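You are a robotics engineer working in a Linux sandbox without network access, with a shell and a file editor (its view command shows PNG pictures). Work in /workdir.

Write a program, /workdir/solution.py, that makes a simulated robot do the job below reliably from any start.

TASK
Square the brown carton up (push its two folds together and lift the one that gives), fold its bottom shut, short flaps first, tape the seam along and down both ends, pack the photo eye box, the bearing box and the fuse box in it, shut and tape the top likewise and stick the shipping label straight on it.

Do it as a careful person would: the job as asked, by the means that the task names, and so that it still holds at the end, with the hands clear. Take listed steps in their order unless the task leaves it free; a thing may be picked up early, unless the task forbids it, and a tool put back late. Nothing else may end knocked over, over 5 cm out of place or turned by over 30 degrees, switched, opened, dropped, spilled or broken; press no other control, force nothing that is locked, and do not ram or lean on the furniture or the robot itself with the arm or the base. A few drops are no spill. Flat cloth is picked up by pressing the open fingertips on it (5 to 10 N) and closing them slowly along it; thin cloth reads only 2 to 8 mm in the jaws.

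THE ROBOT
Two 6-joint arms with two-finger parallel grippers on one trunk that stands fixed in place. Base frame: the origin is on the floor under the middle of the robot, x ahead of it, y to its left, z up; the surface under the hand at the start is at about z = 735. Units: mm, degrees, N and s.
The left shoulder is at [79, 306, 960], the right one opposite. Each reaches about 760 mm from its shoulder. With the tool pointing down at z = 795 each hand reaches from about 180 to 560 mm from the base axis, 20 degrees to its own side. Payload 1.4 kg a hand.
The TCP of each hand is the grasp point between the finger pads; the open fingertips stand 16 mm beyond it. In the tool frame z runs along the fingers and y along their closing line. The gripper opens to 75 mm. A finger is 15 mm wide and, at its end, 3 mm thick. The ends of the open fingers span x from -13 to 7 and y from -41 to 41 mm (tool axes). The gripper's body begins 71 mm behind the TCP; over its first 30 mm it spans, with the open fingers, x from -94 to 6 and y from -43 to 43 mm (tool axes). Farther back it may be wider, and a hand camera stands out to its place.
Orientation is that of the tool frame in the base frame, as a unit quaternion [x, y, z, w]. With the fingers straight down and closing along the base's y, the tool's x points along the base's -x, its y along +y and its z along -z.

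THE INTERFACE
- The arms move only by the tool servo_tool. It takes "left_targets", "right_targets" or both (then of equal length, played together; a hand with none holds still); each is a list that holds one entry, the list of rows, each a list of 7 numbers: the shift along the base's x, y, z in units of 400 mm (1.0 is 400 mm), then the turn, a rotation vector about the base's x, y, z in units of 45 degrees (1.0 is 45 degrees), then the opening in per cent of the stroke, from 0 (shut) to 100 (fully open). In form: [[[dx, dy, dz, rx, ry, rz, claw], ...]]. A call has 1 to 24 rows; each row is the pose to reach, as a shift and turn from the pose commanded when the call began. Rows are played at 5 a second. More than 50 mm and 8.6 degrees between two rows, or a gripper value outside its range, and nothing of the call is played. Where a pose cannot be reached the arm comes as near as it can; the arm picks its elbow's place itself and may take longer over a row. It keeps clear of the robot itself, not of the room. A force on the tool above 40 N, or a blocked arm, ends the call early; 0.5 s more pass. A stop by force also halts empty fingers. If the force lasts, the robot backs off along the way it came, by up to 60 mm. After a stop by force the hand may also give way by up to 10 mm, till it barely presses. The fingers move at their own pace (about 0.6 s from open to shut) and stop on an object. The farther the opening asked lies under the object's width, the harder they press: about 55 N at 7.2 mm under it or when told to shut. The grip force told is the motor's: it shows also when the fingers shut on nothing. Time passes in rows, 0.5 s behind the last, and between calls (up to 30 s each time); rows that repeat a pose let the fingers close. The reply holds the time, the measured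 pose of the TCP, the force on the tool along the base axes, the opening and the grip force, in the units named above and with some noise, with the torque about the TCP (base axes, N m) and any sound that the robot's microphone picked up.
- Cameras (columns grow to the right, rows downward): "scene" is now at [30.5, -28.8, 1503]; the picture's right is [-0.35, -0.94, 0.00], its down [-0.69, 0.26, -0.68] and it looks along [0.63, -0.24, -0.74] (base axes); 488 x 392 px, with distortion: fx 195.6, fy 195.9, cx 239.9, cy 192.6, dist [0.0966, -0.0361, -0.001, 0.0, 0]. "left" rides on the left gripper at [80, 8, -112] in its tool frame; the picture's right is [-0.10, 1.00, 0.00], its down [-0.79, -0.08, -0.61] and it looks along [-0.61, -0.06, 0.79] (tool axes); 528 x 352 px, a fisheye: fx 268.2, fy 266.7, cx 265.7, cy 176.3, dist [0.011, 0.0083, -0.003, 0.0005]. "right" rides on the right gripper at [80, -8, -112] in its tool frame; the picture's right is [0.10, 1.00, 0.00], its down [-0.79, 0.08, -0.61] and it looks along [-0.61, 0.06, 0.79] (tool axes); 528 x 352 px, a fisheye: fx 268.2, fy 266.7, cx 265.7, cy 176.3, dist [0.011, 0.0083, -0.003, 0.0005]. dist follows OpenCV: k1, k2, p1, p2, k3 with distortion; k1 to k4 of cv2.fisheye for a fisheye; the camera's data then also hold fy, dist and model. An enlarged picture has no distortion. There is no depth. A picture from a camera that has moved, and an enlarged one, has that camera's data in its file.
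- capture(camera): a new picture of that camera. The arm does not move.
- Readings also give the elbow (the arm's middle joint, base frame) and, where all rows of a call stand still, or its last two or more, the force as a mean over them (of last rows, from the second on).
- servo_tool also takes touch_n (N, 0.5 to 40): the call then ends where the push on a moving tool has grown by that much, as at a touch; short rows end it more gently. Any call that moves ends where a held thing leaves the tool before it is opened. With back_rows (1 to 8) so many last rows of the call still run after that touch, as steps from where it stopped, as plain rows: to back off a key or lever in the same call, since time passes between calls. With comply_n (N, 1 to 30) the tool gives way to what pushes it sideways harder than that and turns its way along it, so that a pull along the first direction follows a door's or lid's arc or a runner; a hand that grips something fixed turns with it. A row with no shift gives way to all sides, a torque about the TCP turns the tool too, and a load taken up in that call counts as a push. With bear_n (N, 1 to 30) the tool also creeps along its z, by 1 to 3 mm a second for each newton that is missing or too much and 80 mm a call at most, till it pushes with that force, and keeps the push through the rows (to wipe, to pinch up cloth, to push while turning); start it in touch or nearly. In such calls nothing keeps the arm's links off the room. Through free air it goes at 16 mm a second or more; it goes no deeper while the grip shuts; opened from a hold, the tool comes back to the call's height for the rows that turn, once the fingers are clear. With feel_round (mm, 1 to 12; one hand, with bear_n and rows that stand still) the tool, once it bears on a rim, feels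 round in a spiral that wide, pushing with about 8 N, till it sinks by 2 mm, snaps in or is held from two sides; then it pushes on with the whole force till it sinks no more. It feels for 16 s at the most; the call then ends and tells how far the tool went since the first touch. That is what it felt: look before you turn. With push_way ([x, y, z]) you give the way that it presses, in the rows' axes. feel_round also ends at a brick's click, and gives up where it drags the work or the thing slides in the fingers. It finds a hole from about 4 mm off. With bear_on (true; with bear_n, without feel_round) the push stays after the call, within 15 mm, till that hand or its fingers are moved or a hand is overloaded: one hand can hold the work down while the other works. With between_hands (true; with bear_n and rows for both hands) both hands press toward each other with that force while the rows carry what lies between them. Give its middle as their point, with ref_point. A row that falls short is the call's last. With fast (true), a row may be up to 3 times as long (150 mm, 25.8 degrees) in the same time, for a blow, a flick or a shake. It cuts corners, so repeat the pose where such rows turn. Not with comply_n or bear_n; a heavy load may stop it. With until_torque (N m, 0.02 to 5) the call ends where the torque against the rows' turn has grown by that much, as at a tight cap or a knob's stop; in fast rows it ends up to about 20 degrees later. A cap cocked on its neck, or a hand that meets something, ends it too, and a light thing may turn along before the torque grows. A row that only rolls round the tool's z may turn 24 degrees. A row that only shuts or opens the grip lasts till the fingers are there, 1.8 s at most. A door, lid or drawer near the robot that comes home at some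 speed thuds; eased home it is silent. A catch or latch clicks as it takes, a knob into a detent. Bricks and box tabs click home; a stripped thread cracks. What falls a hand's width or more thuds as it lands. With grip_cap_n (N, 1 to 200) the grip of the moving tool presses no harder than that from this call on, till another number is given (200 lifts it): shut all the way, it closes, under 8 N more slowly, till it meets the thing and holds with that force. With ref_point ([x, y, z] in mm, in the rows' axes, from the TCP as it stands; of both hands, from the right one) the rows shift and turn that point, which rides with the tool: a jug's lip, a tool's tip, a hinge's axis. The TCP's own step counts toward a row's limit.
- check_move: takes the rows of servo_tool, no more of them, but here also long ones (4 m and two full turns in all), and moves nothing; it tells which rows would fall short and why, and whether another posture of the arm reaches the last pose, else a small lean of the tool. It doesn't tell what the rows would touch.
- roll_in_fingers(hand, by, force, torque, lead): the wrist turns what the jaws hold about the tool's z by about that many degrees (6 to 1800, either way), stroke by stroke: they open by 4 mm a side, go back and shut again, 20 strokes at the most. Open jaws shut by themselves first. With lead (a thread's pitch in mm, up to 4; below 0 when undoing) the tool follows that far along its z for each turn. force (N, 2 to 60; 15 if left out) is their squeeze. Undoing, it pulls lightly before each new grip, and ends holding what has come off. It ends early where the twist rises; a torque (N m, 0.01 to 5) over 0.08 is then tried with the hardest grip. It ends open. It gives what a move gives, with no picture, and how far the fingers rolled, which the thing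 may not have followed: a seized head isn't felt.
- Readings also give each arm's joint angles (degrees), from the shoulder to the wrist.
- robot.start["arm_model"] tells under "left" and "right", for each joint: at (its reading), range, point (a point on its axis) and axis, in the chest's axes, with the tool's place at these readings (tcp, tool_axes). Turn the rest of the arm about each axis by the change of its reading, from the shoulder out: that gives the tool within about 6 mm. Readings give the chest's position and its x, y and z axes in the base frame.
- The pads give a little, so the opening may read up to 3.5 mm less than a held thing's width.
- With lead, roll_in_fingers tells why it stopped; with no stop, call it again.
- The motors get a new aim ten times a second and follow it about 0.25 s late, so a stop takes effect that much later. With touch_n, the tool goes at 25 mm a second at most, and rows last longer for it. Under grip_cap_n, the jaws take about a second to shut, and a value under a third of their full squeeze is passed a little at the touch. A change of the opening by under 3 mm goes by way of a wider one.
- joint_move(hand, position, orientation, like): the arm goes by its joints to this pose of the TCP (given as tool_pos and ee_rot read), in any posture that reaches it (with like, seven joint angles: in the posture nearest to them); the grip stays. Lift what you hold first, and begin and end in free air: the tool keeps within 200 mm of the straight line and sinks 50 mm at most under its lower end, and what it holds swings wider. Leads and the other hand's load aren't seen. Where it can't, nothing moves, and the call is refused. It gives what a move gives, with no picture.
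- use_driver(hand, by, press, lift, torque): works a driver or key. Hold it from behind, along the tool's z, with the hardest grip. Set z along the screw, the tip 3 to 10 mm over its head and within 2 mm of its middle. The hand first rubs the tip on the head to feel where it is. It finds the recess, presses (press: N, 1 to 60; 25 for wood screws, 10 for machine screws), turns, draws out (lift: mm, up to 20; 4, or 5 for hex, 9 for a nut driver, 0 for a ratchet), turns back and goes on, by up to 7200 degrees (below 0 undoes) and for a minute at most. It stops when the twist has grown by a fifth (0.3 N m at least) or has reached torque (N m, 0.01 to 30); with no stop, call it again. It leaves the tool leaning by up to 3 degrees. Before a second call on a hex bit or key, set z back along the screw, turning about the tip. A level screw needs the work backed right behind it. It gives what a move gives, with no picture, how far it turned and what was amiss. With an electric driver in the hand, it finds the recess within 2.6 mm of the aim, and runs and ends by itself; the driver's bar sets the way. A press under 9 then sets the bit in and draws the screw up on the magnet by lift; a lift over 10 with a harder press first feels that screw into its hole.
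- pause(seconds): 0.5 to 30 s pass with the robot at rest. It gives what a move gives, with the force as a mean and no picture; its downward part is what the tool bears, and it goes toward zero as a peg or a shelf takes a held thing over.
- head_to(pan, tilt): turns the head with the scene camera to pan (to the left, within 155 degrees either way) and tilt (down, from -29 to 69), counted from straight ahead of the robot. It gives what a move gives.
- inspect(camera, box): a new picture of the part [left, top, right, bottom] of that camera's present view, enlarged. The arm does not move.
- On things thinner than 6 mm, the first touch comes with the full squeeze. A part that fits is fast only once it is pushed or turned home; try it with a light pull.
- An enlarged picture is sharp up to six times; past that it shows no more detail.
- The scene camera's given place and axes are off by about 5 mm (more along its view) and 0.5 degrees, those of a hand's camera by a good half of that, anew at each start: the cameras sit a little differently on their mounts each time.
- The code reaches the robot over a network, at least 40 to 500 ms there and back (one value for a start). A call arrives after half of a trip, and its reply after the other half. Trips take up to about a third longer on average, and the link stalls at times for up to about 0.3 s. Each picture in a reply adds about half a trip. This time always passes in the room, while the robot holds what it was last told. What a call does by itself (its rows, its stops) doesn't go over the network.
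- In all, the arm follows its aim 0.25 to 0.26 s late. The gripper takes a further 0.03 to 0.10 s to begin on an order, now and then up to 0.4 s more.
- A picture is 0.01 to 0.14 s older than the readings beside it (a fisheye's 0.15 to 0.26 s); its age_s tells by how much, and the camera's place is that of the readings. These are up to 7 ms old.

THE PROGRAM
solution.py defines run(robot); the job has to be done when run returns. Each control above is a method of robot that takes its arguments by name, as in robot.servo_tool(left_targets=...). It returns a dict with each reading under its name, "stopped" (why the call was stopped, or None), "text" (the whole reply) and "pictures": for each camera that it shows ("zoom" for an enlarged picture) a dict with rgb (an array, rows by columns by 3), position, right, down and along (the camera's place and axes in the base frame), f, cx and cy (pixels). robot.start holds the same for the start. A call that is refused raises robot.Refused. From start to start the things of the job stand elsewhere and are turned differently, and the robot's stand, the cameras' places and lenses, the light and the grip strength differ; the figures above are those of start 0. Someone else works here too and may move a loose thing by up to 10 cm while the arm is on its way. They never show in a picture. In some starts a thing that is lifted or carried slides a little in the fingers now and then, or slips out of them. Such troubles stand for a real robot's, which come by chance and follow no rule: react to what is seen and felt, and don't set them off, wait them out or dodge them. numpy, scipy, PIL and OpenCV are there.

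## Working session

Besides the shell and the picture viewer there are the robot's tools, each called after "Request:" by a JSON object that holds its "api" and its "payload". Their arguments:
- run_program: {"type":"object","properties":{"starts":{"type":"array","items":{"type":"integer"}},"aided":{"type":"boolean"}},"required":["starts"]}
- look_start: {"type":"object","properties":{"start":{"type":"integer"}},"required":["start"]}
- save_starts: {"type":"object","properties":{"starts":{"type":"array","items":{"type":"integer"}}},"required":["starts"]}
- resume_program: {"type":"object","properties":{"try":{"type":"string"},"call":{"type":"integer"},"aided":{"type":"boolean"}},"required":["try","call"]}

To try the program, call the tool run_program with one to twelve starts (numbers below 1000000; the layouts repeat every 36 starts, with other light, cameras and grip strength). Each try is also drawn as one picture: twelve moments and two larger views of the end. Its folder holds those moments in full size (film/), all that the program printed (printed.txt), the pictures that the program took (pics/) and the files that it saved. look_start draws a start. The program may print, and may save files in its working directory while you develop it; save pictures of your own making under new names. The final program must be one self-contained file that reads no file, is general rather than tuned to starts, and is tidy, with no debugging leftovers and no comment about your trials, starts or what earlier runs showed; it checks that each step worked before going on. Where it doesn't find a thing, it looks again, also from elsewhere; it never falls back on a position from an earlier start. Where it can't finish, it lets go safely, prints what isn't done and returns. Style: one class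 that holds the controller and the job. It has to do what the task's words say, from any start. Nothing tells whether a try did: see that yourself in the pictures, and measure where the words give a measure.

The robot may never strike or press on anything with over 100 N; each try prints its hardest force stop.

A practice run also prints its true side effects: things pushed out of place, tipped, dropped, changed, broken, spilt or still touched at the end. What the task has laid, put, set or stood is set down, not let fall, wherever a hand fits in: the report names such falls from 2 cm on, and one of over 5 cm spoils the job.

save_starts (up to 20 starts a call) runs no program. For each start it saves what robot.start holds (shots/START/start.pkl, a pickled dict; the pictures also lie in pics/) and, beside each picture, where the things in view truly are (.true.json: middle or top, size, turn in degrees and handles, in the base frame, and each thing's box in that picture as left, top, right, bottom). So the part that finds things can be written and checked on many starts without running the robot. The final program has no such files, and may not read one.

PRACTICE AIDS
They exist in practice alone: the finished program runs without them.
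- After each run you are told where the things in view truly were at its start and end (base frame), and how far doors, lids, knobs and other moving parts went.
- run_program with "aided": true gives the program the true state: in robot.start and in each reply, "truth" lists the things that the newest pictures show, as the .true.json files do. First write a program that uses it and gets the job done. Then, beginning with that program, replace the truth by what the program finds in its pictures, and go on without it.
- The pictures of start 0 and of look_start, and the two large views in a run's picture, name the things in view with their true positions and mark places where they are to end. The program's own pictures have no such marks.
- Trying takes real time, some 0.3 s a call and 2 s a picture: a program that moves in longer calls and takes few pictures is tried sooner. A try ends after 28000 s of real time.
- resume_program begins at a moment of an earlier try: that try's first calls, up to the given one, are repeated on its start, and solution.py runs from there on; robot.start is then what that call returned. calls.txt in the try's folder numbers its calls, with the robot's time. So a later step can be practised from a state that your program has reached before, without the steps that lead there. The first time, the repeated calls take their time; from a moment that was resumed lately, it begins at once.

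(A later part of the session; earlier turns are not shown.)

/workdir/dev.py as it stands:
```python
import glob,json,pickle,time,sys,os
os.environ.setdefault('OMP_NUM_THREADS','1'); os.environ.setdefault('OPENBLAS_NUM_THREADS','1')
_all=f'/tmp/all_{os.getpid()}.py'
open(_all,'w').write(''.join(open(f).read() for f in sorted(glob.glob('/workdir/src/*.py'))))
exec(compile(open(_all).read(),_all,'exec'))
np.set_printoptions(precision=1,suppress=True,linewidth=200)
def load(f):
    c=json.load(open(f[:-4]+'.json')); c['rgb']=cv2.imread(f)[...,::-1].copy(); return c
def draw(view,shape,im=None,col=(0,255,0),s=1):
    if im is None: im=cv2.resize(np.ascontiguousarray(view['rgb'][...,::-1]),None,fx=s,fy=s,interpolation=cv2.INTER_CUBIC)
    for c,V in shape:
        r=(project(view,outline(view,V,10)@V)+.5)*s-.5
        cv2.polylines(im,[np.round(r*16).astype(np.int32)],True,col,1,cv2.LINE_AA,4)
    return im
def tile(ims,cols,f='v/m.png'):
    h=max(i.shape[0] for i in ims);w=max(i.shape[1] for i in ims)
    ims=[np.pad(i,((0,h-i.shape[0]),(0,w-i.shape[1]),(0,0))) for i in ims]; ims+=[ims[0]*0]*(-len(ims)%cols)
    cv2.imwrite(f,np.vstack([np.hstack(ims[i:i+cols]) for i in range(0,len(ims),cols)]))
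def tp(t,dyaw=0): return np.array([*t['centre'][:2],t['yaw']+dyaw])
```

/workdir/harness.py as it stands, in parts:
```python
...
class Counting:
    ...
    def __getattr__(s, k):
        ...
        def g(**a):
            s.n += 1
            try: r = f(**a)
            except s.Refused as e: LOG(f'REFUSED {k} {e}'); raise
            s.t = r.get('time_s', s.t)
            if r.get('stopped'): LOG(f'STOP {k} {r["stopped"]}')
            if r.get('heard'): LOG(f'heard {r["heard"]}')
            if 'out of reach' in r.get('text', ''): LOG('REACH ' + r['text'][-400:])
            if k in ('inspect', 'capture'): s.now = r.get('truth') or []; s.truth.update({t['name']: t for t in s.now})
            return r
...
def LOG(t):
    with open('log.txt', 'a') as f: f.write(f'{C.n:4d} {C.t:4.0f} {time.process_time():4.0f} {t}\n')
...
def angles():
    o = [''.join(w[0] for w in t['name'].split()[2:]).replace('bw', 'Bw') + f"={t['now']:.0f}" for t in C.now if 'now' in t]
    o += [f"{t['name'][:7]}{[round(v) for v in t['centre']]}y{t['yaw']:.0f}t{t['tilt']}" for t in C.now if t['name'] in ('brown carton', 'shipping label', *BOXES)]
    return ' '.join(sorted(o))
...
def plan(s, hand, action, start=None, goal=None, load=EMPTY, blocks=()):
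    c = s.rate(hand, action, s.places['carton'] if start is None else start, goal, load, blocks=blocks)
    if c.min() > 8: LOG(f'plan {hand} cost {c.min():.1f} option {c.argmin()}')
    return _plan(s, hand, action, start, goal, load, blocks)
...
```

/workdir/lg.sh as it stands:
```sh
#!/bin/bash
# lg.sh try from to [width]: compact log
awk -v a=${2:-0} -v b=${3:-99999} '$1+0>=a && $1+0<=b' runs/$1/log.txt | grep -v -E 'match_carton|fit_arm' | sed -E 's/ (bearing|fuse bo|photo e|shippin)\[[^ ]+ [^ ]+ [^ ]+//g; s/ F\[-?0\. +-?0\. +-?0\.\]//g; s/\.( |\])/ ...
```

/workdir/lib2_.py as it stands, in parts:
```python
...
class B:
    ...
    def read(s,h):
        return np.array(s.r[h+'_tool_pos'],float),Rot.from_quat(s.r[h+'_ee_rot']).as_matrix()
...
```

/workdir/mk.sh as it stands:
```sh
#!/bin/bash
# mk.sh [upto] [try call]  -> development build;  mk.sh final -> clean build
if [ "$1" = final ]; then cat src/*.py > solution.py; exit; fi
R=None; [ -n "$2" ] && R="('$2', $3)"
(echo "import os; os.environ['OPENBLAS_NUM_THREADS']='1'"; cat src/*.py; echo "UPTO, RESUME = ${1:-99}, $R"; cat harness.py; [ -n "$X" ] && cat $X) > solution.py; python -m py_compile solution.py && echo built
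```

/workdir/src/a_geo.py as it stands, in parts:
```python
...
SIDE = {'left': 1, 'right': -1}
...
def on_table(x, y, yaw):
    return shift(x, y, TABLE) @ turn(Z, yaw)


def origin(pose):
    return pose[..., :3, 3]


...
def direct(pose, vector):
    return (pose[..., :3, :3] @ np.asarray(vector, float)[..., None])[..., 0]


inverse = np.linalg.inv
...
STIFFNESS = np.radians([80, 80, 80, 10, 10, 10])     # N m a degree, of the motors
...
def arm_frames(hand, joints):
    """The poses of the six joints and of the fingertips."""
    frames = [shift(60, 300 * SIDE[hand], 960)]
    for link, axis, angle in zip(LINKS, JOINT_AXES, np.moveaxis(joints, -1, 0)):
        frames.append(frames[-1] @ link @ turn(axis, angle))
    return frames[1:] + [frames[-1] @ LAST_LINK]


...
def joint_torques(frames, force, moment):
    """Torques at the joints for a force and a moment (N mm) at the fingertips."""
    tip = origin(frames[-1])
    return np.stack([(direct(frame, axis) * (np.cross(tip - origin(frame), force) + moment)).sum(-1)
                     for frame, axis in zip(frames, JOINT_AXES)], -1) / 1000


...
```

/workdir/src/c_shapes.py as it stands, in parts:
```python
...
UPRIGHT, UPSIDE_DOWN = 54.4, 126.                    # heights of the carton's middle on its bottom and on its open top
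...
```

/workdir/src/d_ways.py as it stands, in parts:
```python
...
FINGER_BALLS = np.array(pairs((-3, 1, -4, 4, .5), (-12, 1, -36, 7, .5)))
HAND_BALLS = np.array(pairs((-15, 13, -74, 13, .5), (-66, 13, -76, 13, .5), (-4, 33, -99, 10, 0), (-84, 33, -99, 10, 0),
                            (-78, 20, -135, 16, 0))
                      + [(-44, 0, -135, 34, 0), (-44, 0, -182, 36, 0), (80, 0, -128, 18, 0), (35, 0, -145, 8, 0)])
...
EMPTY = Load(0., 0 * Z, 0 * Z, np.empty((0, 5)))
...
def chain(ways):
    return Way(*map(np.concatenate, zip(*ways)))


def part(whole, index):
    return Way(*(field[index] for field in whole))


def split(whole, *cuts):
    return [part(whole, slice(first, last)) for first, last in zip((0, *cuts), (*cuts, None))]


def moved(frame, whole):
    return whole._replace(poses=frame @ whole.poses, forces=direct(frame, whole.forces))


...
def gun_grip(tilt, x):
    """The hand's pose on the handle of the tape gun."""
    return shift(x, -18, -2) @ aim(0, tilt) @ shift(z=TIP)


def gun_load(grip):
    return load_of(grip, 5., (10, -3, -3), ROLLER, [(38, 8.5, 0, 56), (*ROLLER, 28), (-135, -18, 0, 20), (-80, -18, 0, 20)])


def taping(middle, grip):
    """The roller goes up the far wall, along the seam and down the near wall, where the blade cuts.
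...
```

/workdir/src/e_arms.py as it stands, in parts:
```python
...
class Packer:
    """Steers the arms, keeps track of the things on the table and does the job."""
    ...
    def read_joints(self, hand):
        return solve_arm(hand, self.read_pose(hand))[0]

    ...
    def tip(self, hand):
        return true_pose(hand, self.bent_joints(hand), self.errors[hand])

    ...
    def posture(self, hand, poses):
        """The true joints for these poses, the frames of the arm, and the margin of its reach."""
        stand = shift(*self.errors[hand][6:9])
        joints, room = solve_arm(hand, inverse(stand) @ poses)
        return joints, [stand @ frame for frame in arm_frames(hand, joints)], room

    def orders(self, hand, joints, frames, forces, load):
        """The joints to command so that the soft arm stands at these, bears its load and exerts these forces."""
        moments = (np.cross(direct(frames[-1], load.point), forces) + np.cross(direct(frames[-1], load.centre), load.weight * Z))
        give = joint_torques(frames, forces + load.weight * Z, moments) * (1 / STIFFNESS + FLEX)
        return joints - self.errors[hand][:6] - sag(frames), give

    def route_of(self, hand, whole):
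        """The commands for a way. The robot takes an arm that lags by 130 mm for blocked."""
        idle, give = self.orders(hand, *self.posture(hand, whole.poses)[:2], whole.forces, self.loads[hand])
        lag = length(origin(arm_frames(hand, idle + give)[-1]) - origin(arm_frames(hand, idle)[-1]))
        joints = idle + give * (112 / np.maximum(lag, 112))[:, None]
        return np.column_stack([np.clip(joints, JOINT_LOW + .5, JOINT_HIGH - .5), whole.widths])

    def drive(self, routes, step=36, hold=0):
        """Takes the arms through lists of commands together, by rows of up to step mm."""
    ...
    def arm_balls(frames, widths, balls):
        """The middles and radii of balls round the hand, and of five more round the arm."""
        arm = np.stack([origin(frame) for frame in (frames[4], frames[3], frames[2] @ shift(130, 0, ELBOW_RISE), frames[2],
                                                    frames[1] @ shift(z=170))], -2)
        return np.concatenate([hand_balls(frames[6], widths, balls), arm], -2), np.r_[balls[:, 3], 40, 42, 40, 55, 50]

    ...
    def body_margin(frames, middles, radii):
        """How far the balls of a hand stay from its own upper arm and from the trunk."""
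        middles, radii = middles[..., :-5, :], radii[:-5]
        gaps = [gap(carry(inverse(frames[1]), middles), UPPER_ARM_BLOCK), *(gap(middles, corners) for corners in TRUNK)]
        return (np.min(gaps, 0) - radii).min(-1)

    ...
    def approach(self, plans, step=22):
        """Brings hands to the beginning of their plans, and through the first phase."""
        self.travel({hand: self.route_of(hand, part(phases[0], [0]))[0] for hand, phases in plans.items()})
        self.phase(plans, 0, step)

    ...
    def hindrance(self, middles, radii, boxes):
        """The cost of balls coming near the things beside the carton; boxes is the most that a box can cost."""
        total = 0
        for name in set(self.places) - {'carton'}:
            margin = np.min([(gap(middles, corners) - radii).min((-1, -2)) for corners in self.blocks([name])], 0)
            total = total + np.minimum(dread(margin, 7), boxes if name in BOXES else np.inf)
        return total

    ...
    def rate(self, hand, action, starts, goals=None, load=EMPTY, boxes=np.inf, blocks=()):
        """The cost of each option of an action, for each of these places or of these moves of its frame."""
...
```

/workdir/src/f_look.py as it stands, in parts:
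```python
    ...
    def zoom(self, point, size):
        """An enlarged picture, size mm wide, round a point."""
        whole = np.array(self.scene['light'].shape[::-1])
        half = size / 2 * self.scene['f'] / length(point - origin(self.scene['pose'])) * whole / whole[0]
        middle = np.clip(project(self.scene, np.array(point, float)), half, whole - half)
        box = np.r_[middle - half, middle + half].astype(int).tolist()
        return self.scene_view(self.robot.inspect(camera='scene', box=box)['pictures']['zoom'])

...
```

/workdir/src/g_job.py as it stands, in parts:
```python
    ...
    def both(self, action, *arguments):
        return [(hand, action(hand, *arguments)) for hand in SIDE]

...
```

```bash
cd /workdir && ./lg.sh 040_start27 86 94 150; grep -A1 REACH runs/040_start27/log.txt | cut -c1-420 | head -3;  ./lg.sh 040_start27 196 230 150; echo; ./lg.sh 040_start16 94 101 150; grep -A8 REACH runs/040_start16/log.txt | grep -i reach | cut -c1-500 | head -3; ./lg.sh 040_start16 138 236 130 | grep -v -E 'roll:|measure: 0'; grep -E 'tape gun|leaflet|edges' runs/040_start{4,27,16}/log.txt | cut -c1-150 | head -20
```

```text
 86 148 11 l [403 170 757] e[-1 -0 -1] w64
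 87 149 11 l [403 170 827] e[-2 2 -4] w64
 87 149 11 shift_box: photo eye box [402.9 170.1 69.3]
 89 153 11 measure: 0 [428.6 -263.3 -119 ] Bw=178 brown c[432, -274, 737]y-119t0 lw=2
 89 153 15 slide [428.6 -263.3 -119 ] -> [328.3 -211.4 -91.1]
 92 170 16 REACH h: 0.0
 94 171 16 let_go RuntimeError: a pose was out of reach
  92  170   16 REACH h: 0.0
right_gripper_force: 40.8
 199 462 38 refind: bearing box [596.1 -164 59 ] true ([600.0, -176.0, 750.0], -123.0, 0)
 202 478 38 r [588 -126 815] e[-2 -3 -1] w0
 202 478 38 draw_box: bearing box [588.2 -126.4 59 ]
 202 478 38 shift_box: bearing box [588.2 -126.4 59 ]
 205 486 39 measure: 0 [463.5 -229.1 -75.4] Bw=92 brown c[388, -256, 861]y-76t90 btf=2 fbf=2 lbf=91 lw=88 rbf=92 rw=88
 206 486 40 refind: bearing box [588.2 -126.4 59 ] true ([598.0, -167.0, 750.0], -126.0, 0)
 209 503 41 r [599 -131 815] e[2 2 11] w0
 209 503 41 draw_box: bearing box [599.2 -131.1 59 ]
 209 503 41 shift_box: bearing box [599.2 -131.1 59 ]
 210 506 41 STOP servo_tool stopped in row 13 (right hand): the force on the tool passed its limit at 40 N
 212 508 41 let_go RuntimeError: stopped in row 13 (right hand): the force on the tool passed its limit at 40 N
 213 510 41 l [371 284 1046] e[-1 -0 1] w74
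 214 511 41 r [601 -74 1055] e[-1 -0 -1] w12
 217 519 41 ==== 5 fold the long flaps and tape the seam of the bottom
 218 519 41 measure: 0 [463.4 -229.3 -75.3] Bw=92 brown c[388, -256, 861]y-76t90 btf=2 fbf=2 lbf=91 lw=88 rbf=92 rw=88
 220 523 41 refind: tape gun [409.6 -646.9 -2.1] true ([411.0, -658.0, 764.0], -3.0, 0)
 222 529 43 refind: bearing box [599.2 -131.1 59 ] true ([598.0, -167.0, 750.0], -126.0, 0)
 225 544 44 r [599 -131 815] e[-1 0 -1] w0
 225 544 44 draw_box: bearing box [599.2 -131.1 59 ]
 225 544 44 shift_box: bearing box [599.2 -131.1 59 ]
 226 546 44 STOP servo_tool stopped in row 12 (right hand): the force on the tool passed its limit at 40 N
 228 548 44 let_go RuntimeError: stopped in row 12 (right hand): the force on the tool passed its limit at 40 N
 229 550 44 l [370 285 1046] e[0 0 -0] w74
 230 551 44 r [598 -74 1050] e[-2 -1 -4] w12

 94 208 18 measure_corner: 92.1 [336.9 -205.3 -90.2] Bw=88 brown c[341, -201, 737]y-90t0 lw=92 rw=92
 94 208 18 ==== 3 stand it bottom up
 95 208 18 measure: 0 [337 -205.2 -90.2] Bw=88 brown c[341, -201, 737]y-90t0 lw=92 rw=92
 97 218 20 l [337 -74 813] e[1 -0 3] w48 | r [337 -337 813] e[-0 -1 1] w48
 98 219 20 REACH .0]
 100 220 20 REFUSED joint_move it found no way there; nothing moved
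 100 220 20 let_go RuntimeError: a pose was out of reach
 101 223 20 l [339 -88 937] e[1 0 -3] w60
  98  219   20 REACH .0]
right hand out of reach, approached as far as the arm can: row 3 (row 3: the arm would meet the robot's body; short by 3.0 mm and 0.0 degrees)
 100  220   20 let_go RuntimeError: a pose was out of reach
 138 332 24 ==== 5 fold the long flaps and tape the seam of the bottom
 141 336 24 refind: tape gun [384.5 -690.1 10.1] true ([390.0, -686.0, 764.0], 10.0, 0)
 143 342 27 refind: bearing box [519.1 -131 -5 ] true ([524.0, -127.0, 750.0], 85.0, 0)
 146 351 27 r [519 -131 829] e[-0 -0 3] w75
 148 352 27 confirm: [3.2 0.8 -0.4]
 149 355 27 r [522 -130 749] e[1 0 2] w75
 150 358 27 r [522 -130 749] e[-1 0 -2] w54
 151 360 27 r [522 -130 829] e[-4 -2 -10] w54
 153 367 27 r [294 159 759] e[-2 -4 -3] w54
 154 369 27 r [294 159 749] e[-2 -1 3] F[0 0 -2] w54
 155 371 27 r [294 159 749] e[-1 -0 1] w70
 156 372 27 r [294 159 819] e[-2 -2 -4] w70
 156 372 27 shift_box: bearing box [294.1 158.5 123.9]
 159 381 29 drag [349.8 -222.4 -85.8] -> [444 -186 -9.8]
 159 381 29 plan right cost 48.8 option 23
 162 393 29 r [269 -173 951] e[-1 0 1] w30
 163 396 29 r [269 -173 951] e[-1 1 1] w3
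 164 399 29 r [303 -215 951] e[-1 -0 0] w3
 165 401 29 r [303 -215 951] e[-1 -0 0] w30
 166 402 29 r [303 -215 1026] e[-0 -1 0] w30
 169 410 32 drag [394.3 -206.1 -48.3] -> [437.9 -193.1 -9.9]
 171 419 32 r [337 -257 951] e[1 0 -0] w30
 172 422 32 r [337 -257 951] e[0 0 -0] w3
 173 426 32 r [425 -269 951] e[-3 -1 -2] w3
 174 427 32 r [425 -269 951] e[-1 -1 -1] w30
 175 429 32 r [425 -269 1026] e[-0 -0 1] w30
 179 439 34 l [450 -105 967] e[-1 2 4] w0 | r [420 -279 967] e[-0 -0 -0] w0
 180 444 34 l [440 -168 917] e[2 1 1] F[-0 -0 -6] w0 | r [431 -217 917] e[2 -3 2] F[0 0 -6] w0
 183 462 34 l [391 -185 915] e[-2 8 4] F[0 0 -15] w41
 184 464 34 r [422 -269 994] e[-2 -2 -2] w0
 186 469 34 r [352 -714 849] e[-0 1 3] w52
 188 470 34 confirm: [-2.6 -1.2 -0.3]
 189 473 34 r [350 -715 749] e[1 -0 3] w52
 190 476 34 r [350 -715 749] e[1 -1 3] w22
 191 479 34 r [350 -715 849] e[1 -0 -1] w22
 194 489 34 r [568 -200 1034] e[-1 1 4] w22
 195 492 34 heard rip
 195 492 34 r [550 -197 1082] e[1 -3 5] F[-6 1 0] w22 | l [391 -185 915] e[0 8 4] F[5 -1 -15] w41
 197 497 34 heard rip, rip
 197 497 34 r [472 -183 1107] e[4 -3 -5] F[0 0 -9] w22 | l [391 -185 915] e[-2 6 4] F[0 0 -15] w41
 200 505 34 STOP servo_tool stopped in row 3 (left hand): the arm was blocked (hand on something outside); the commanded pose is n
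 202 507 34 let_go RuntimeError: stopped in row 3 (left hand): the arm was blocked (hand on something outside); the commanded pose
 203 509 34 l [447 -130 980] e[0 1 -6] w12
 204 511 34 r [475 -186 1102] e[-1 1 2] w22
 206 520 34 heard snap
 208 526 34 r [350 -715 755] e[1 -1 7] w22
 209 528 34 r [350 -715 749] e[-1 -2 5] F[0 0 -2] w22
 210 530 34 r [350 -715 749] e[-0 -1 4] w52
 211 532 34 r [350 -715 849] e[-1 3 -3] w52
 212 535 34 ==== 5 fold the long flaps and tape the seam of the bottom
 213 535 35 measure: 2 [436.8 -193.1 -11.2] Bw=93 bbf=90 brown c[424, -265, 861]y-11t90 fbf=90 ftf=2 lbf=92 lw=87 rbf=94 rw=87
 215 540 35 refind: tape gun [382.7 -694.7 10.4] true ([388.0, -690.0, 764.0], 10.0, 0)
 217 549 37 l [454 -106 967] e[-1 1 -1] w0 | r [420 -280 967] e[1 0 -1] w0
 218 554 37 l [442 -169 917] e[-12 6 -2] F[-0 -0 -6] w0 | r [432 -218 917] e[-6 -6 -3] F[0 0 -6] w0
 221 573 37 l [393 -184 915] e[-8 22 4] F[0 0 -15] w41
 222 575 37 r [422 -269 994] e[-1 0 -2] w0
 224 580 37 r [349 -719 848] e[1 -1 2] w52
 226 582 37 confirm: [-2.6 -0.6 -0.1]
 227 584 37 r [346 -720 748] e[2 -1 3] w52
 228 587 37 r [346 -720 748] e[2 -1 3] w22
 229 590 37 r [346 -720 848] e[1 -0 -0] w22
 232 600 37 r [569 -203 1036] e[0 0 5] w22
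 233 603 37 r [551 -199 1084] e[3 -4 2] F[-6 1 0] w22 | l [393 -184 915] e[-6 17 4] F[5 -1 -15] w41
 235 608 37 r [474 -184 1109] e[5 -3 -6] F[0 0 -9] w22 | l [393 -184 915] e[-9 14 4] F[0 0 -15] w41
 236 608 37 let_go RuntimeError: the tape does not run
runs/040_start4/log.txt:  12    6    2 survey: edges 374.0 308.0
runs/040_start4/log.txt:      tape gun [ 612.3 -610.5   25.4] true None
runs/040_start4/log.txt:      leaflet [ 956. -450.   -4.] true None
runs/040_start4/log.txt:  67  113    5 refind: tape gun [ 612.3 -610.4   25.4] true ([625.0, -616.0, 764.0], 25.0, 0)
runs/040_start4/log.txt: 151  328   26 refind: tape gun [ 612.2 -610.4   25.4] true ([625.0, -616.0, 764.0], 25.0, 0)
runs/040_start4/log.txt: 158  340   26 refind: tape gun [ 612.3 -610.3   25.4] true ([625.0, -616.0, 764.0], 25.0, 0)
runs/040_start4/log.txt: 165  352   27 refind: tape gun [ 612.3 -610.4   25.4] true ([625.0, -616.0, 764.0], 25.0, 0)
runs/040_start27/log.txt:  12    5    2 survey: edges 188.0 276.0
runs/040_start27/log.txt:      leaflet [ 720. -470.    8.] true None
runs/040_start27/log.txt:      tape gun [ 409.6 -647.    -2.2] true ([411.0, -658.0, 764.0], -3.0, 0)
runs/040_start27/log.txt:  66  102    5 refind: tape gun [ 409.6 -646.9   -2.1] true ([411.0, -658.0, 764.0], -3.0, 0)
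runs/040_start27/log.txt: 188  437   35 refind: tape gun [ 409.5 -646.9   -2.1] true ([411.0, -658.0, 764.0], -3.0, 0)
runs/040_start27/log.txt: 220  523   41 refind: tape gun [ 409.6 -646.9   -2.1] true ([411.0, -658.0, 764.0], -3.0, 0)
runs/040_start27/log.txt: 236  564   44 refind: tape gun [ 409.6 -647.    -2.1] true ([411.0, -658.0, 764.0], -3.0, 0)
runs/040_start16/log.txt:  12    6    2 survey: edges 194.0 256.0
runs/040_start16/log.txt:      leaflet [ 784. -394.    4.] true None
runs/040_start16/log.txt:      tape gun [ 384.6 -690.3   10.2] true ([390.0, -686.0, 764.0], 10.0, 0)
runs/040_start16/log.txt:  68  121    5 refind: tape gun [ 384.5 -690.2   10.1] true ([390.0, -686.0, 764.0], 10.0, 0)
runs/040_start16/log.txt: 141  336   24 refind: tape gun [ 384.5 -690.1   10.1] true ([390.0, -686.0, 764.0], 10.0, 0)
runs/040_start16/log.txt: 215  540   35 refind: tape gun [ 382.7 -694.7   10.4] true ([388.0, -690.0, 764.0], 10.0, 0)
```

View /workdir/runs/040_start27/film.png

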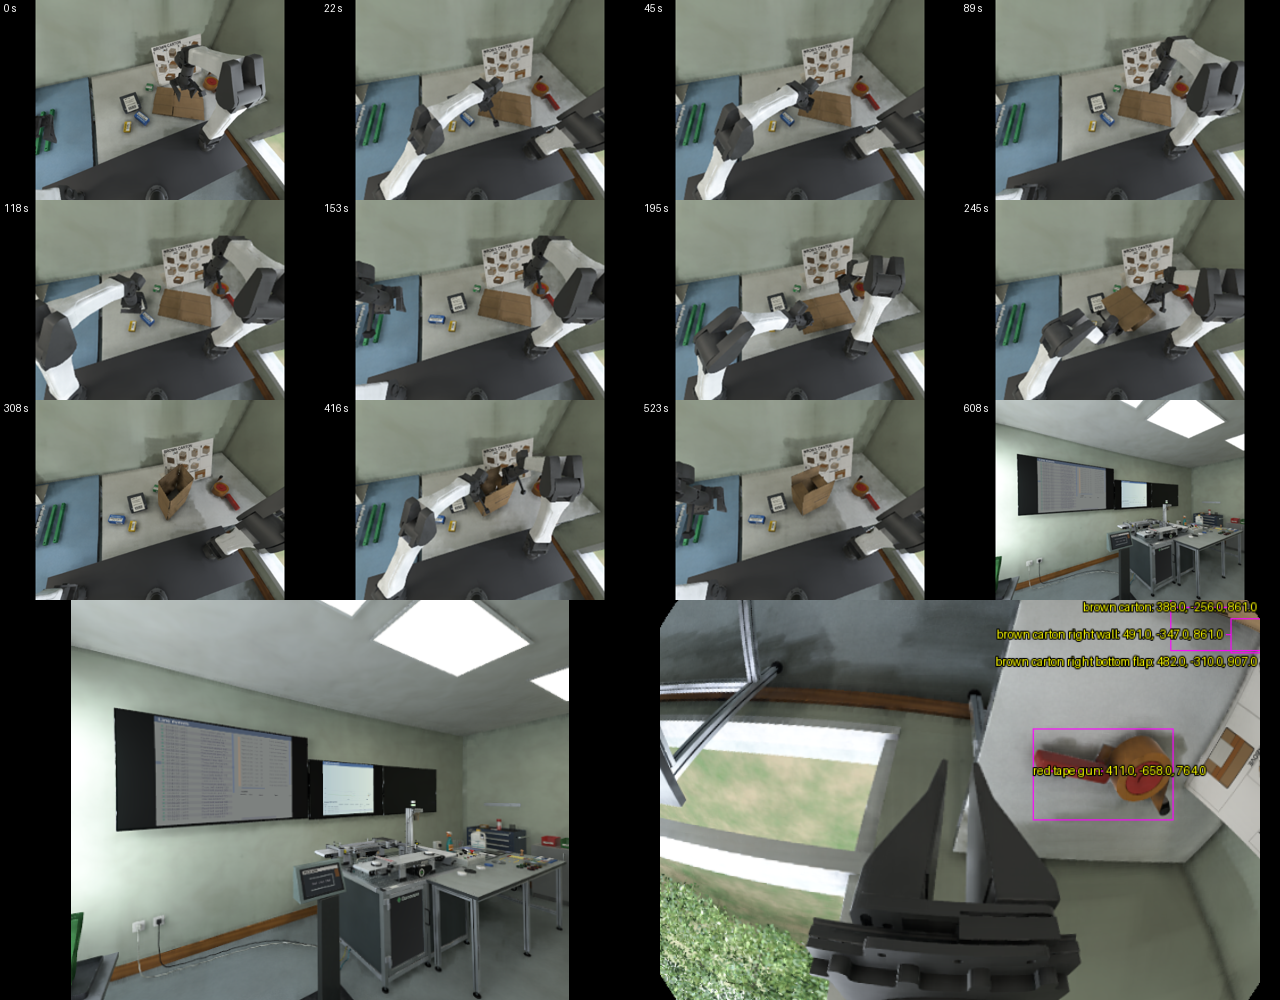

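```bash
cd /workdir && sed -n '/the arms/,$p' src/a_geo.py | head -90; ls runs/040_start27/ | tr '\n' ' '
```

```text
# ---------------------------------------------------------------- the arms

TIP = 16.                                            # fingertips beyond the TCP
UPPER_ARM, FOREARM, ELBOW_RISE, WRIST, HAND, HAND_OFFSET = 264., 245., 60., 74., 166.3 + TIP, 44.
JOINT_AXES = (Z, Y, Y, Y, Z, X)
JOINT_LOW = np.array([-148, -88, 18, -88, -88, -118.])
JOINT_HIGH = np.array([148, 118, 175, 88, 88, 118.])
STIFFNESS = np.radians([80, 80, 80, 10, 10, 10])     # N m a degree, of the motors
FLEX = np.array([0, .05, .05, .5, .4, 0])            # degrees a N m that the readings miss
LINK_MASSES = np.array([1.4, 1., .45, .35, .65])
LINKS = (shift(), shift(20), shift(z=UPPER_ARM) @ turn(Y, -90), shift(FOREARM, 0, ELBOW_RISE), shift(WRIST), shift())
LAST_LINK = shift(HAND, 0, -HAND_OFFSET) @ turn(Y, 90)


def arm_frames(hand, joints):
    """The poses of the six joints and of the fingertips."""
    frames = [shift(60, 300 * SIDE[hand], 960)]
    for link, axis, angle in zip(LINKS, JOINT_AXES, np.moveaxis(joints, -1, 0)):
        frames.append(frames[-1] @ link @ turn(axis, angle))
    return frames[1:] + [frames[-1] @ LAST_LINK]


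def solve_arm(hand, pose):
    """The joints for a pose, and how far they are from their limits (negative: out of reach)."""
    wrist = origin(pose @ inverse(LAST_LINK)) - [60, 300 * SIDE[hand], 960]
    yaw = bearing(wrist[..., 0], wrist[..., 1])
    local = turn(Z, -yaw) @ pose @ turn(Y, -90)
    pitch = wrap(bearing(local[..., 0, 0], -local[..., 2, 0]) - 60) + 60
    swing = np.degrees(np.arcsin(np.clip(local[..., 1, 0], -1, 1)))
    rest = turn(Z, -swing) @ turn(Y, -pitch) @ local
    out = length(wrist[..., :2]) - 20 - WRIST * cos(pitch)
    up = wrist[..., 2] + WRIST * sin(pitch)
    a, b, c = UPPER_ARM, np.hypot(FOREARM, ELBOW_RISE), np.hypot(out, up)
    shoulder = bearing(up, out) - np.degrees(np.arccos(np.clip((a * a + c * c - b * b) / (2 * a * c), -1, 1)))
    elbow = bearing(FOREARM, ELBOW_RISE) + np.degrees(np.arccos(np.clip((c * c - a * a - b * b) / (2 * a * b), -1, 1)))
    roll = bearing(rest[..., 1, 1], rest[..., 2, 1])
    joints = np.stack([yaw, shoulder, elbow, pitch - shoulder - elbow + 90, swing, roll], -1)
    room = np.minimum(joints - JOINT_LOW, JOINT_HIGH - joints).min(-1)
    return joints, np.minimum(room, (a + b - c) / 2)


def joint_torques(frames, force, moment):
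    """Torques at the joints for a force and a moment (N mm) at the fingertips."""
    tip = origin(frames[-1])
    return np.stack([(direct(frame, axis) * (np.cross(tip - origin(frame), force) + moment)).sum(-1)
                     for frame, axis in zip(frames, JOINT_AXES)], -1) / 1000


def sag(frames):
    """How far the arm's own weight bends each joint beyond its reading."""
    at = [origin(frame) for frame in frames]
    centres = np.stack([(at[1] + at[2]) / 2, (at[2] + at[3]) / 2, at[4], origin(frames[5] @ shift(25)),
                        origin(frames[6] @ shift(-HAND_OFFSET, 0, -111))], -2)
    torques = []
    for k, (frame, axis) in enumerate(zip(frames, JOINT_AXES)):
        borne = slice(max(k - 1, 0), None)
        lever = LINK_MASSES[borne] @ (centres[..., borne, :] - at[k][..., None, :])
        torques.append((direct(frame, axis) * np.cross(lever, -9.81 * Z)).sum(-1))
    return np.stack(torques, -1) / 1000 * FLEX


def true_pose(hand, joints, errors):
    """Where the fingertips are at these readings; errors holds six joint offsets and a shift."""
    bent = joints + errors[:6] + sag(arm_frames(hand, joints))
    return shift(*errors[6:9]) @ arm_frames(hand, bent)[-1]


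calls.txt film film.png log.txt pics printed.txt solution.py state_0.pkl state_12.pkl state_123.pkl state_138.pkl state_151.pkl state_175.pkl state_185.pkl state_217.pkl state_233.pkl state_69.pkl state_98.pkl 
```

```bash
cd /workdir
python - <<'EOF'
s=open('harness.py').read()
s=s.replace("""if r.get('stopped'): LOG(f'STOP {k} {r["stopped"]}')""","""js = lambda: ' '.join(str([round(v) for v in r.get(h + '_joint angles', [])]) for h in SIDE)
            if r.get('stopped'): LOG(f'STOP {k} {r["stopped"][:90]} {js()}')""")
s=s.replace("""LOG('REACH ' + r['text'][-400:])""","""LOG('REACH ' + r['text'][r['text'].index('out of reach') - 11:][:260].replace('\\n', ' ') + js())""")
open('harness.py','w').write(s)
EOF
cat > x1.py <<'EOF'
def fold_test(s, hold):
    plans = {hand: s.plan(hand, action) for hand, action in s.both(folding, s.middle)}
    s.approach(plans)
    F = inverse(on_table(*s.places['carton']))
    for k in range(10):
        s.drive({h: s.route_of(h, part(plans[h][1], [k])) for h in SIDE}, 10, 1)
        s.zoom((*s.places['carton'][:2], 900), 400)
        o = []
        for h in SIDE:
            fr = arm_frames(h, s.read_joints(h)); tq = (s.command[h][:6] - s.read_joints(h)) * STIFFNESS
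            J = np.stack([joint_torques(fr, e, 0 * Z) for e in np.eye(3)], -1); w = np.array([1, 1, 1, 4, 4, 4.])
            f = np.linalg.lstsq(J * w[:, None], tq * w, rcond=None)[0]
            o.append(f"{origin(F @ s.tip(h)) - (0, 0, 177)} aim {origin(F @ plans[h][1].poses[k])[1:] - (0, 177)} f{direct(F, f)}")
        LOG(f'K{k} ' + ' | '.join(o) + ' ' + ' '.join(a for a in angles().replace(', ', ',').split() if a[:3] in ('fbf', 'bbf', 'ftf', 'btf', 'lbf', 'rbf') or a.startswith('c[')))
    raise SystemError
Packer.fold_long_flaps = fold_test
EOF
X=x1.py ./mk.sh 6 040_start30 129
```

```text
built
```

Request:
{"api": "resume_program", "payload": {"try": "040_start30", "call": 129, "aided": true}}

```text
start 30: the program ran to its end; ended at 400 s after 39 calls; force stops 0; side effects: none; picture: runs/041_start30/film.png
truly, at the start (base frame, mm): brown carton middle [511.0, -175.0, 737.0], turned -90.0 degrees; photo eye box middle [393.0, 127.0, 754.0], turned -2.0 degrees; brown carton inside top [466.0, -175.0, 813.0], turned -90.0 degrees; bearing box middle [473.0, 216.0, 750.0], turned -81.0 degrees; fuse box middle [506.0, 34.0, 748.0], turned -103.0 degrees; shipping label middle [686.0, 75.0, 810.0], turned -90.0 degrees; brown carton left bottom flap middle [426.0, -140.0, 743.0], turned to 0.0 degrees (shut 90.0, open 0.0); brown carton front bottom flap middle [422.0, -175.0, 737.0], turned to 0.0 degrees (shut 90.0, open 0.0); brown carton left wall middle [511.0, -140.0, 743.0], turned to 2.0 degrees (shut 90.0, open 0.0); brown carton back bottom flap middle [422.0, -325.0, 746.0], turned to 0.0 degrees (shut 90.0, open 0.0); brown carton back wall middle [511.0, -325.0, 746.0], turned to 178.0 degrees (shut 90.0, open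 0.0); brown carton left top flap middle [596.0, -140.0, 743.0], turned to 0.0 degrees (shut 90.0, open 0.0); brown carton front top flap middle [600.0, -175.0, 737.0], turned to 0.0 degrees (shut 90.0, open 0.0); brown carton back top flap middle [600.0, -325.0, 746.0], turned to 0.0 degrees (shut 90.0, open 0.0)
truly, at the end (base frame, mm): brown carton middle [412.0, -275.0, 890.0], turned 173.0 degrees; photo eye box middle [393.0, 127.0, 754.0], turned -2.0 degrees; brown carton inside top [407.0, -319.0, 814.0], turned 173.0 degrees; bearing box middle [473.0, 216.0, 750.0], turned -81.0 degrees; fuse box middle [586.0, 216.0, 748.0], turned -54.0 degrees; shipping label middle [686.0, 75.0, 810.0], turned -90.0 degrees; brown carton right bottom flap middle [330.0, -311.0, 812.0], turned to 92.5 degrees (shut 90.0, open 0.0); brown carton front bottom flap middle [403.0, -350.0, 862.0], turned to 48.6 degrees (shut 90.0, open 0.0); brown carton right wall middle [298.0, -261.0, 813.0], turned to 87.4 degrees (shut 90.0, open 0.0)
truly, parts that move: brown carton left bottom flap turns from 90 (shut) to 0 (open) degrees: 0 at the start, 0 to 155.3 on the way, 93 at the end; brown carton front bottom flap turns from 90 (shut) to 0 (open) degrees: 0 at the start, -0.4 to 89.1 on the way, 48.6 at the end; brown carton left wall turns from 90 (shut) to 0 (open) degrees: 2 at the start, 2 to 135 on the way, 89.1 at the end; brown carton back bottom flap turns from 90 (shut) to 0 (open) degrees: 0 at the start, 0 to 88.5 on the way, 88.5 at the end; brown carton back wall turns from 90 (shut) to 0 (open) degrees: 178 at the start, 45 to 178 on the way, 90.9 at the end; brown carton left top flap turns from 90 (shut) to 0 (open) degrees: 0 at the start, 0 to 0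 on the way, -0 at the end; brown carton front top flap turns from 90 (shut) to 0 (open) degrees: 0 at the start, -0.3 to 1.4 on the way, 0.5 at the end; brown carton back top flap turns from 90 (shut) to 0 (open) degrees: 0 at the start, 0 to 1.8 on the way, 1 at the end
^
  File "solution.py", line 1850, in run
    self.retry(steps[0][1])
    ~~~~~~~~~~^^^^^^^^^^^^^
  File "solution.py", line 1376, in retry
    work(*arguments)
    ~~~~^^^^^^^^^^^^
  File "solution.py", line 1942, in g
    pickle.dump((k, state), open(f'state_{C.n}.pkl', 'wb')); LOG(f'==== {k} {name}'); step()
                                                                                      ~~~~^^
  File "solution.py", line 1680, in tape_shut
    self.fold_long_flaps(seam[0])
    ~~~~~~~~~~~~~~~~~~~~^^^^^^^^^
  File "solution.py", line 1967, in fold_test
    raise SystemError
SystemError
```

```bash
cd /workdir; grep -E ' K[0-9] |measure|drag' runs/041_start30/log.txt | sed -E 's/ (bearing|fuse bo|photo e|shippin)\[[^ ]+ [^ ]+ [^ ]+//g; s/ +/ /g' | cut -c1-230
```

```text
 130 0 1 measure: 0 [ 497.1 -114.6 -93.8] Bw=91 bbf=0 brown c[416, -112, 861]y-93t90 fbf=0 ftf=-0 lbf=93 lw=89 rbf=94 rtf=-0 rw=89
 132 324 5 drag [ 497.1 -114.6 86.2] -> [ 441.6 -155.5 -7.5]
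 141 358 5 measure: 0 [ 440.7 -158.3 -7.4] Bw=91 bbf=0 brown c[449, -85, 861]y173t90 btf=1 fbf=-0 lbf=93 lw=89 rbf=93 rtf=-0 rw=89
 145 368 9 K0 [ 0.8 84.4 56.7] aim [82.4 55. ] f[ 0.1 -0.6 -0.6] | [ 0.1 -84. 54.9] aim [-82.4 55. ] f[ 0.3 0.5 -0.4] bbf=0 c[449,-85,861]y173t90 btf=1 fbf=-0 ftf=0 lbf=93 rbf=93
 147 370 9 K1 [ 1.7 78.6 55.1] aim [72.7 55.4] f[ 0.1 -2.4 -0.7] | [ 0.1 -76.2 53. ] aim [-72.7 55.4] f[-0.1 1.5 -0. ] bbf=4 c[449,-85,861]y173t90 btf=1 fbf=4 ftf=0 lbf=93 rbf=93
 149 372 9 K2 [ 3. 74. 51.1] aim [63.1 54.2] f[-0. -4.1 -1.1] | [ 0.4 -71.7 50.7] aim [-63.1 54.2] f[ 0.3 4.2 -1.1] bbf=9 c[449,-85,861]y173t90 btf=1 fbf=8 ftf=0 lbf=93 rbf=93
 151 374 9 K3 [ 3.6 71.8 46.8] aim [53.9 51.3] f[ 0.1 -6.2 -2.4] | [ 3.4 -68.7 45.4] aim [-53.9 51.3] f[ 0. 6.3 -2. ] bbf=13 c[449,-85,861]y173t90 btf=1 fbf=12 ftf=0 lbf=93 rbf=93
 153 376 9 K4 [ 3. 65.7 45.6] aim [45.3 46.9] f[ 0.6 -7.8 -4.5] | [ 3.4 -60.7 43.4] aim [-45.3 46.9] f[ 0.3 7.4 -4.1] bbf=23 c[449,-85,861]y173t90 btf=1 fbf=19 ftf=0 lbf=93 rbf=93
 155 378 9 K5 [ 3.9 49.2 37.3] aim [40.2 36.3] f[-0. -6.1 -5.6] | [ 3.6 -50.2 37.8] aim [-40.2 36.3] f[ 0.4 7.6 -6.8] bbf=38 c[449,-85,861]y173t90 btf=1 fbf=42 ftf=0 lbf=93 rbf=93
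 157 380 9 K6 [ 4. 43. 30.8] aim [34.4 29.7] f[ 0.2 -5.4 -6.2] | [ 3.4 -42.9 31.8] aim [-34.4 29.7] f[ 0.3 6.3 -7.3] bbf=50 c[449,-85,861]y173t90 btf=1 fbf=53 ftf=0 lbf=93 rbf=93
 159 382 9 K7 [ 4.1 37.9 22.4] aim [29.9 22.2] f[ 0.2 -4.2 -6.5] | [ 3.4 -37.3 23.5] aim [-29.9 22.2] f[ 0.2 4.8 -7.3] bbf=62 c[449,-85,861]y173t90 btf=1 fbf=66 ftf=1 lbf=93 rbf=93
 161 384 9 K8 [ 4.4 34.3 11.9] aim [26.7 14. ] f[-0.3 -2.5 -6.2] | [ 3.1 -33.8 14.7] aim [-26.7 14. ] f[ 0.1 3.5 -7.4] bbf=75 c[449,-85,861]y173t90 btf=1 fbf=80 ftf=1 lbf=93 rbf=93
 163 386 9 K9 [ 5. 33.9 5.3] aim [25. 5.4] f[-0.3 -2. -6.8] | [ 3.3 -32.3 4.4] aim [-25. 5.4] f[-0.2 2. -6.8] bbf=88 c[449,-85,861]y173t90 btf=1 fbf=89 ftf=0 lbf=93 rbf=93
```

```bash
cd /workdir
cat sim.py | head -70; cat >> dev.py <<'EOF'
class _U(pickle.Unpickler):
    def find_class(s,m,n):
        return globals()[n] if n in globals() and not m.startswith('numpy') and m!='builtins' else super().find_class(m,n)
def job_at(run,call):
    k,st=_U(open(f'/workdir/runs/{run}/state_{call}.pkl','rb')).load()
    j=Packer.__new__(Packer); j.__dict__.update(st,loads=dict.fromkeys(SIDE,EMPTY),returns={}); return j
EOF
cat > t.py <<'EOF'
exec(open('dev.py').read())
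for run,call,place in (('040_start25',292,(407,-91.4,10.2)),('040_start3',350,(487.2,-165.2,-11.2))):
    j=job_at(run,call); print(j.errors['right'][:9], j.places)
    for tilt in (27,35,42,50,58):
        g=gun_grip(tilt,-45); a=taping(UPRIGHT,g); w=moved(on_table(*place),chain(a[0][1]))
        q,fr,room=j.posture('right',w.poses); idle,give=j.orders('right',q,fr,w.forces,gun_load(g))
        m,r=j.arm_balls(fr,w.widths,np.vstack([FINGER_BALLS,gun_load(g).balls,HAND_BALLS]))
        print(tilt,j.rate('right',a,np.array(place),load=gun_load(g)),'room',room.min().round(),room.argmin(),(idle+give).min(0).round(),(idle+give).max(0).round(),'hind',j.hindrance(m,r,9).round(1),'body',j.body_margin(fr,m,r).min().round())
EOF
python t.py
```

```text
"""Offline planning test: perfect perception, kinematic arms."""
from dev import *
LAY=pickle.load(open('/workdir/layouts.pkl','rb'))
FIX={6:dict(edges=(324,400)),10:dict(edges=(224,420)),9:{'tape gun':(450,-520,0)},28:{'tape gun':(440,-536,10)},24:{'tape gun':(520,-500,12)},35:{'tape gun':(500,-620,12)},
     4:{'tape gun':(615,-610,20)},1:{'leaflet':(652,-434,1)}}
class Fake:
    class Refused(Exception): pass
    def __init__(s,n): s.start=pickle.load(open(f'/workdir/shots/{n}/start.pkl','rb'))
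    def pause(s,**k): return s.start
class Sim(Packer):
    def __init__(s,n,verbose):
        super().__init__(Fake(n)); s.n=n; s.rows=0; s.log=[]; s.verbose=verbose; s.bent=False; s.worst=0
        for h in SIDE: s.errors[h][[3,6]]=3,12
    def say(s,t): s.log.append(t)
    def survey(s):
        P=dict(LAY[s.n],**FIX.get(s.n,{})); s.near,s.left=P.pop('edges'); s.places={k:np.array(v,float) for k,v in P.items()}
    def calibrate(s): s.say('views %d %d'%tuple(len(np.unique(s.view_points(h),axis=0)) for h in SIDE))
    def refind(s,name): pass
    def confirm(s,hand,name): s.expect=22 if name=='tape gun' else BOXES[name][1][1]; return s.places[name]
    def fit_arm(s,h): pass
    def measure(s,*shapes):
        s.stand_back()
        if shapes: s.shape=shapes[0]
        return 0
    def tape_cover(s): return 1
    labelled=0
    def label_on_top(s):
        s.labelled+=1; return np.array([0,30,0.]) if s.labelled>1 else None
    def draw_box(s,n): a=s.places[n]; super().draw_box(n); s.say('DRAW %s %s'%(n[:5],(s.places[n]-a).round()))
    def measure_corner(s):
        s.stand_back()
        if s.bent: s.corner=90; s.shape=lying_shape(90)
    def break_open(s,p): s.bent=True; return True
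    def drag(s,g): s.expect=3; super().drag(g); s.say('drag %s'%s.places['carton'].round())
    def slide(s,g): super().slide(g); s.say('slide %s'%s.places['carton'].round())
    def shift_box(s,n,d): super().shift_box(n,d); s.say('BOX %s %s'%(n[:5],s.places[n].round()))
    def tip_over(s,*a): super().tip_over(*a); s.say('tip %s'%s.places['carton'].round())
    def opening(s,h): return s.expect
    def tip(s,h): return s.last[h]
    last={}
    def follow(s,ways,*a,**k):
        for h,w in ways.items(): s.last[h]=w.poses[-1]
        super().follow(ways,*a,**k)
    def roll(s,t,h):
        super().roll(t,h)
        return 'rip snap'
    def drive(s,routes,step=36,hold=0):
        for h,r in routes.items(): s.command[h]=r[-1]
        s.rows+=max(map(len,routes.values()))+hold+3
    def travel(s,goals):
        if not s.verbose>1: return s.drive({h:g[None] for h,g in goals.items()})
        super().travel(goals)
    def plan(s,hand,action,start=None,goal=None,load=EMPTY,blocks=()):
        c=s.rate(hand,action,s.places['carton'] if start is None else start,goal,load,blocks=blocks)
        if sys._getframe(1).f_code.co_name=='lay_label' and 'peel' not in sys._getframe(1).f_locals: return super().plan(hand,action,start,goal,load,blocks)
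        pass; s.worst=max(s.worst,c.min())
        s.say('%s%.0f'%(hand[0],c.min())+('!' if c.min()>20 else ''))
        return super().plan(hand,action,start,goal,load,blocks)
    def retry(s,work,*a,**k): return work(*a)
    def go(s,upto=99):
        for name,step in s.steps()[:upto]:
            t=time.time(); s.log=[]
            try: step()
            except RuntimeError as e:
                print(s.n,'FAIL',name,e,*s.log); return
            if s.verbose or any('!' in x for x in s.log): print(f'{s.n:2d} {name[:22]:22s} {time.time()-t:4.1f}s',*s.log,flush=True)
        print(s.n,'done worst %.0f rows'%s.worst,s.rows,flush=True)
if __name__=='__main__':
    for n in eval(sys.argv[1]): Sim(n,int(sys.argv[2])).go(int(sys.argv[3]) if len(sys.argv)>3 else 99)
[ -0.   -0.2   0.2  -4.6   0.9  -3.6 -22.9  -0.3   5.3] {'label': array([552.3, 115.1, -11.4]), 'carton': array([ 354.1,  -46.9, -121.2]), 'leaflet': array([ 760., -226.,   -4.]), 'tape gun': array([ 435.2, -555.4,   15.5])}
27 [18.7] room 2.0 0 [ -2. -39.  26.   0.  59.  68.] [  8.  63. 166.  87.  74.  91.] hind 0.0 body 16.0
35 [21.2] room 3.0 0 [  0. -49.  29.   3.  51.  77.] [  9.  59. 169.  87.  65.  93.] hind 0.0 body 7.0
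42 [40.3] room 2.0 28 [  4. -58.  29.   9.  44.  84.] [ 10.  56. 170.  88.  56.  95.] hind 0.0 body -1.0
50 [125.] room 2.0 0 [ 10. -68.  28.  15.  36.  92.] [ 11.  54. 169.  90.  45.  96.] hind 0.0 body -13.0
58 [155.3] room 1.0 0 [ 12. -74.  23.  21.  19.  96.] [ 24.  52. 167.  93.  36. 104.] hind 0.0 body -10.0
[ -0.3  -0.6   0.5  -5.2   1.1   2.6 -17.6   4.9   6. ] {'label': array([639.4, -25.1,  -1.8]), 'leaflet': array([ 860., -406.,   12.]), 'carton': array([ 426.1, -122.8, -112.2]), 'tape gun': array([ 520.5, -658.3,   13.4])}
27 [45.4] room -2.0 28 [ -6. -45.  36. -53.  43.  97.] [  9.  60. 173.  67.  68. 109.] hind 0.0 body 42.0
35 [42.6] room -2.0 28 [ -5. -51.  32. -37.  31.  96.] [ 14.  58. 173.  73.  60. 110.] hind 0.0 body 29.0
42 [25.3] room -0.0 28 [ -4. -54.  27. -24.  19.  97.] [ 20.  58. 172.  79.  52. 112.] hind 0.0 body 22.0
50 [152.2] room -4.0 0 [ -3. -55.  12. -12.   3.  97.] [ 29.  59. 169.  86.  44. 116.] hind 0.0 body 17.0
58 [190.4] room -6.0 35 [ -1. -54.  12.  -3. -13.  98.] [ 38.  61. 166.  96.  35. 121.] hind 0.0 body 21.0
```

```bash
cd /workdir && for s in 28 30 25 12 3 22; do grep -B6 -E 'roller \[ *125\. +-?0\. +(95|86)' runs/039_start$s/log.txt | grep -E 'follow: r|roller|heard|plan right' | sed -E 's/ Bw.*//; s/\| l.*//; s/\.( |\])/\1/g; s/ +/ /g' | tail -5 | sed "s/^/$s/"; done; python - <<'EOF'
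import json,glob
for r,c in (('040_start3',405),('040_start25',339)):
    t=[l.split() for l in open(f'runs/{r}/calls.txt')]
    n=sum(1 for l in t if int(l[0])<=c and l[-1] in('inspect',))
    z=sorted(glob.glob(f'runs/{r}/pics/*_zoom.png')); print(r,z[n-1],z[n])
EOF
```

```text
28 353 804 59 plan right cost 9.8 option 0
28 356 812 59 follow: r [538 -35 962] e[ 1 -0 -1] F[0 0 0] w22
28 357 816 59 heard rip, snap, rip, snap, rip
28 357 816 59 follow: r [ 521 -40 1010] e[-2 2 7] F[-6 -2 0] w22 
28 358 816 59 roll: roller [125 -0 95] e[3 5 8] turn [ 1 -1 1]
30 342 930 70 plan right cost 10.9 option 0
30 345 939 70 follow: r [ 582 -149 962] e[-1 -0 12] F[0 0 0] w22
30 346 942 70 heard rip, rip
30 346 942 70 follow: r [ 564 -149 1010] e[-0 1 2] F[-6 -0 0] w22 
30 347 942 70 roll: roller [125 -0 95] e[2 4 2] turn [ 1 -1 0]
25 346 825 64 plan right cost 29.8 option 0
25 349 835 64 follow: r [518 -29 962] e[-1 1 3] F[0 0 0] w22
25 350 838 64 heard rip, snap, rip
25 350 838 64 follow: r [ 500 -33 1010] e[2 2 1] F[-6 -1 0] w22 
25 351 838 64 roll: roller [125 0 95] e[4 3 1] turn [ 1 -1 0]
12 323 895 62 follow: r [ 497 -525 849] e[ 0 -1 -0] F[0 0 0] w22
12 323 895 62 plan right cost 7.9 option 0
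12 326 904 62 follow: r [534 -27 962] e[-1 1 8] F[0 0 0] w22
12 327 908 62 follow: r [ 516 -32 1010] e[-4 -0 1] F[-6 -1 0] w22 
12 328 908 62 roll: roller [125 -0 95] e[-8 5 0] turn [ 1 1 -0]
22 290 703 55 plan right cost 7.8 option 0
22 293 715 55 follow: r [578 -96 962] e[-1 1 9] F[0 0 0] w22
22 294 718 55 heard rip, rip
22 294 718 55 follow: r [ 561 -98 1010] e[-4 4 13] F[-6 -1 0] w22 
22 295 718 55 roll: roller [125 0 95] e[-1 9 12] turn [ 1 -1 1]
040_start3 runs/040_start3/pics/457_zoom.png runs/040_start3/pics/459_zoom.png
040_start25 runs/040_start25/pics/388_zoom.png runs/040_start25/pics/390_zoom.png
```

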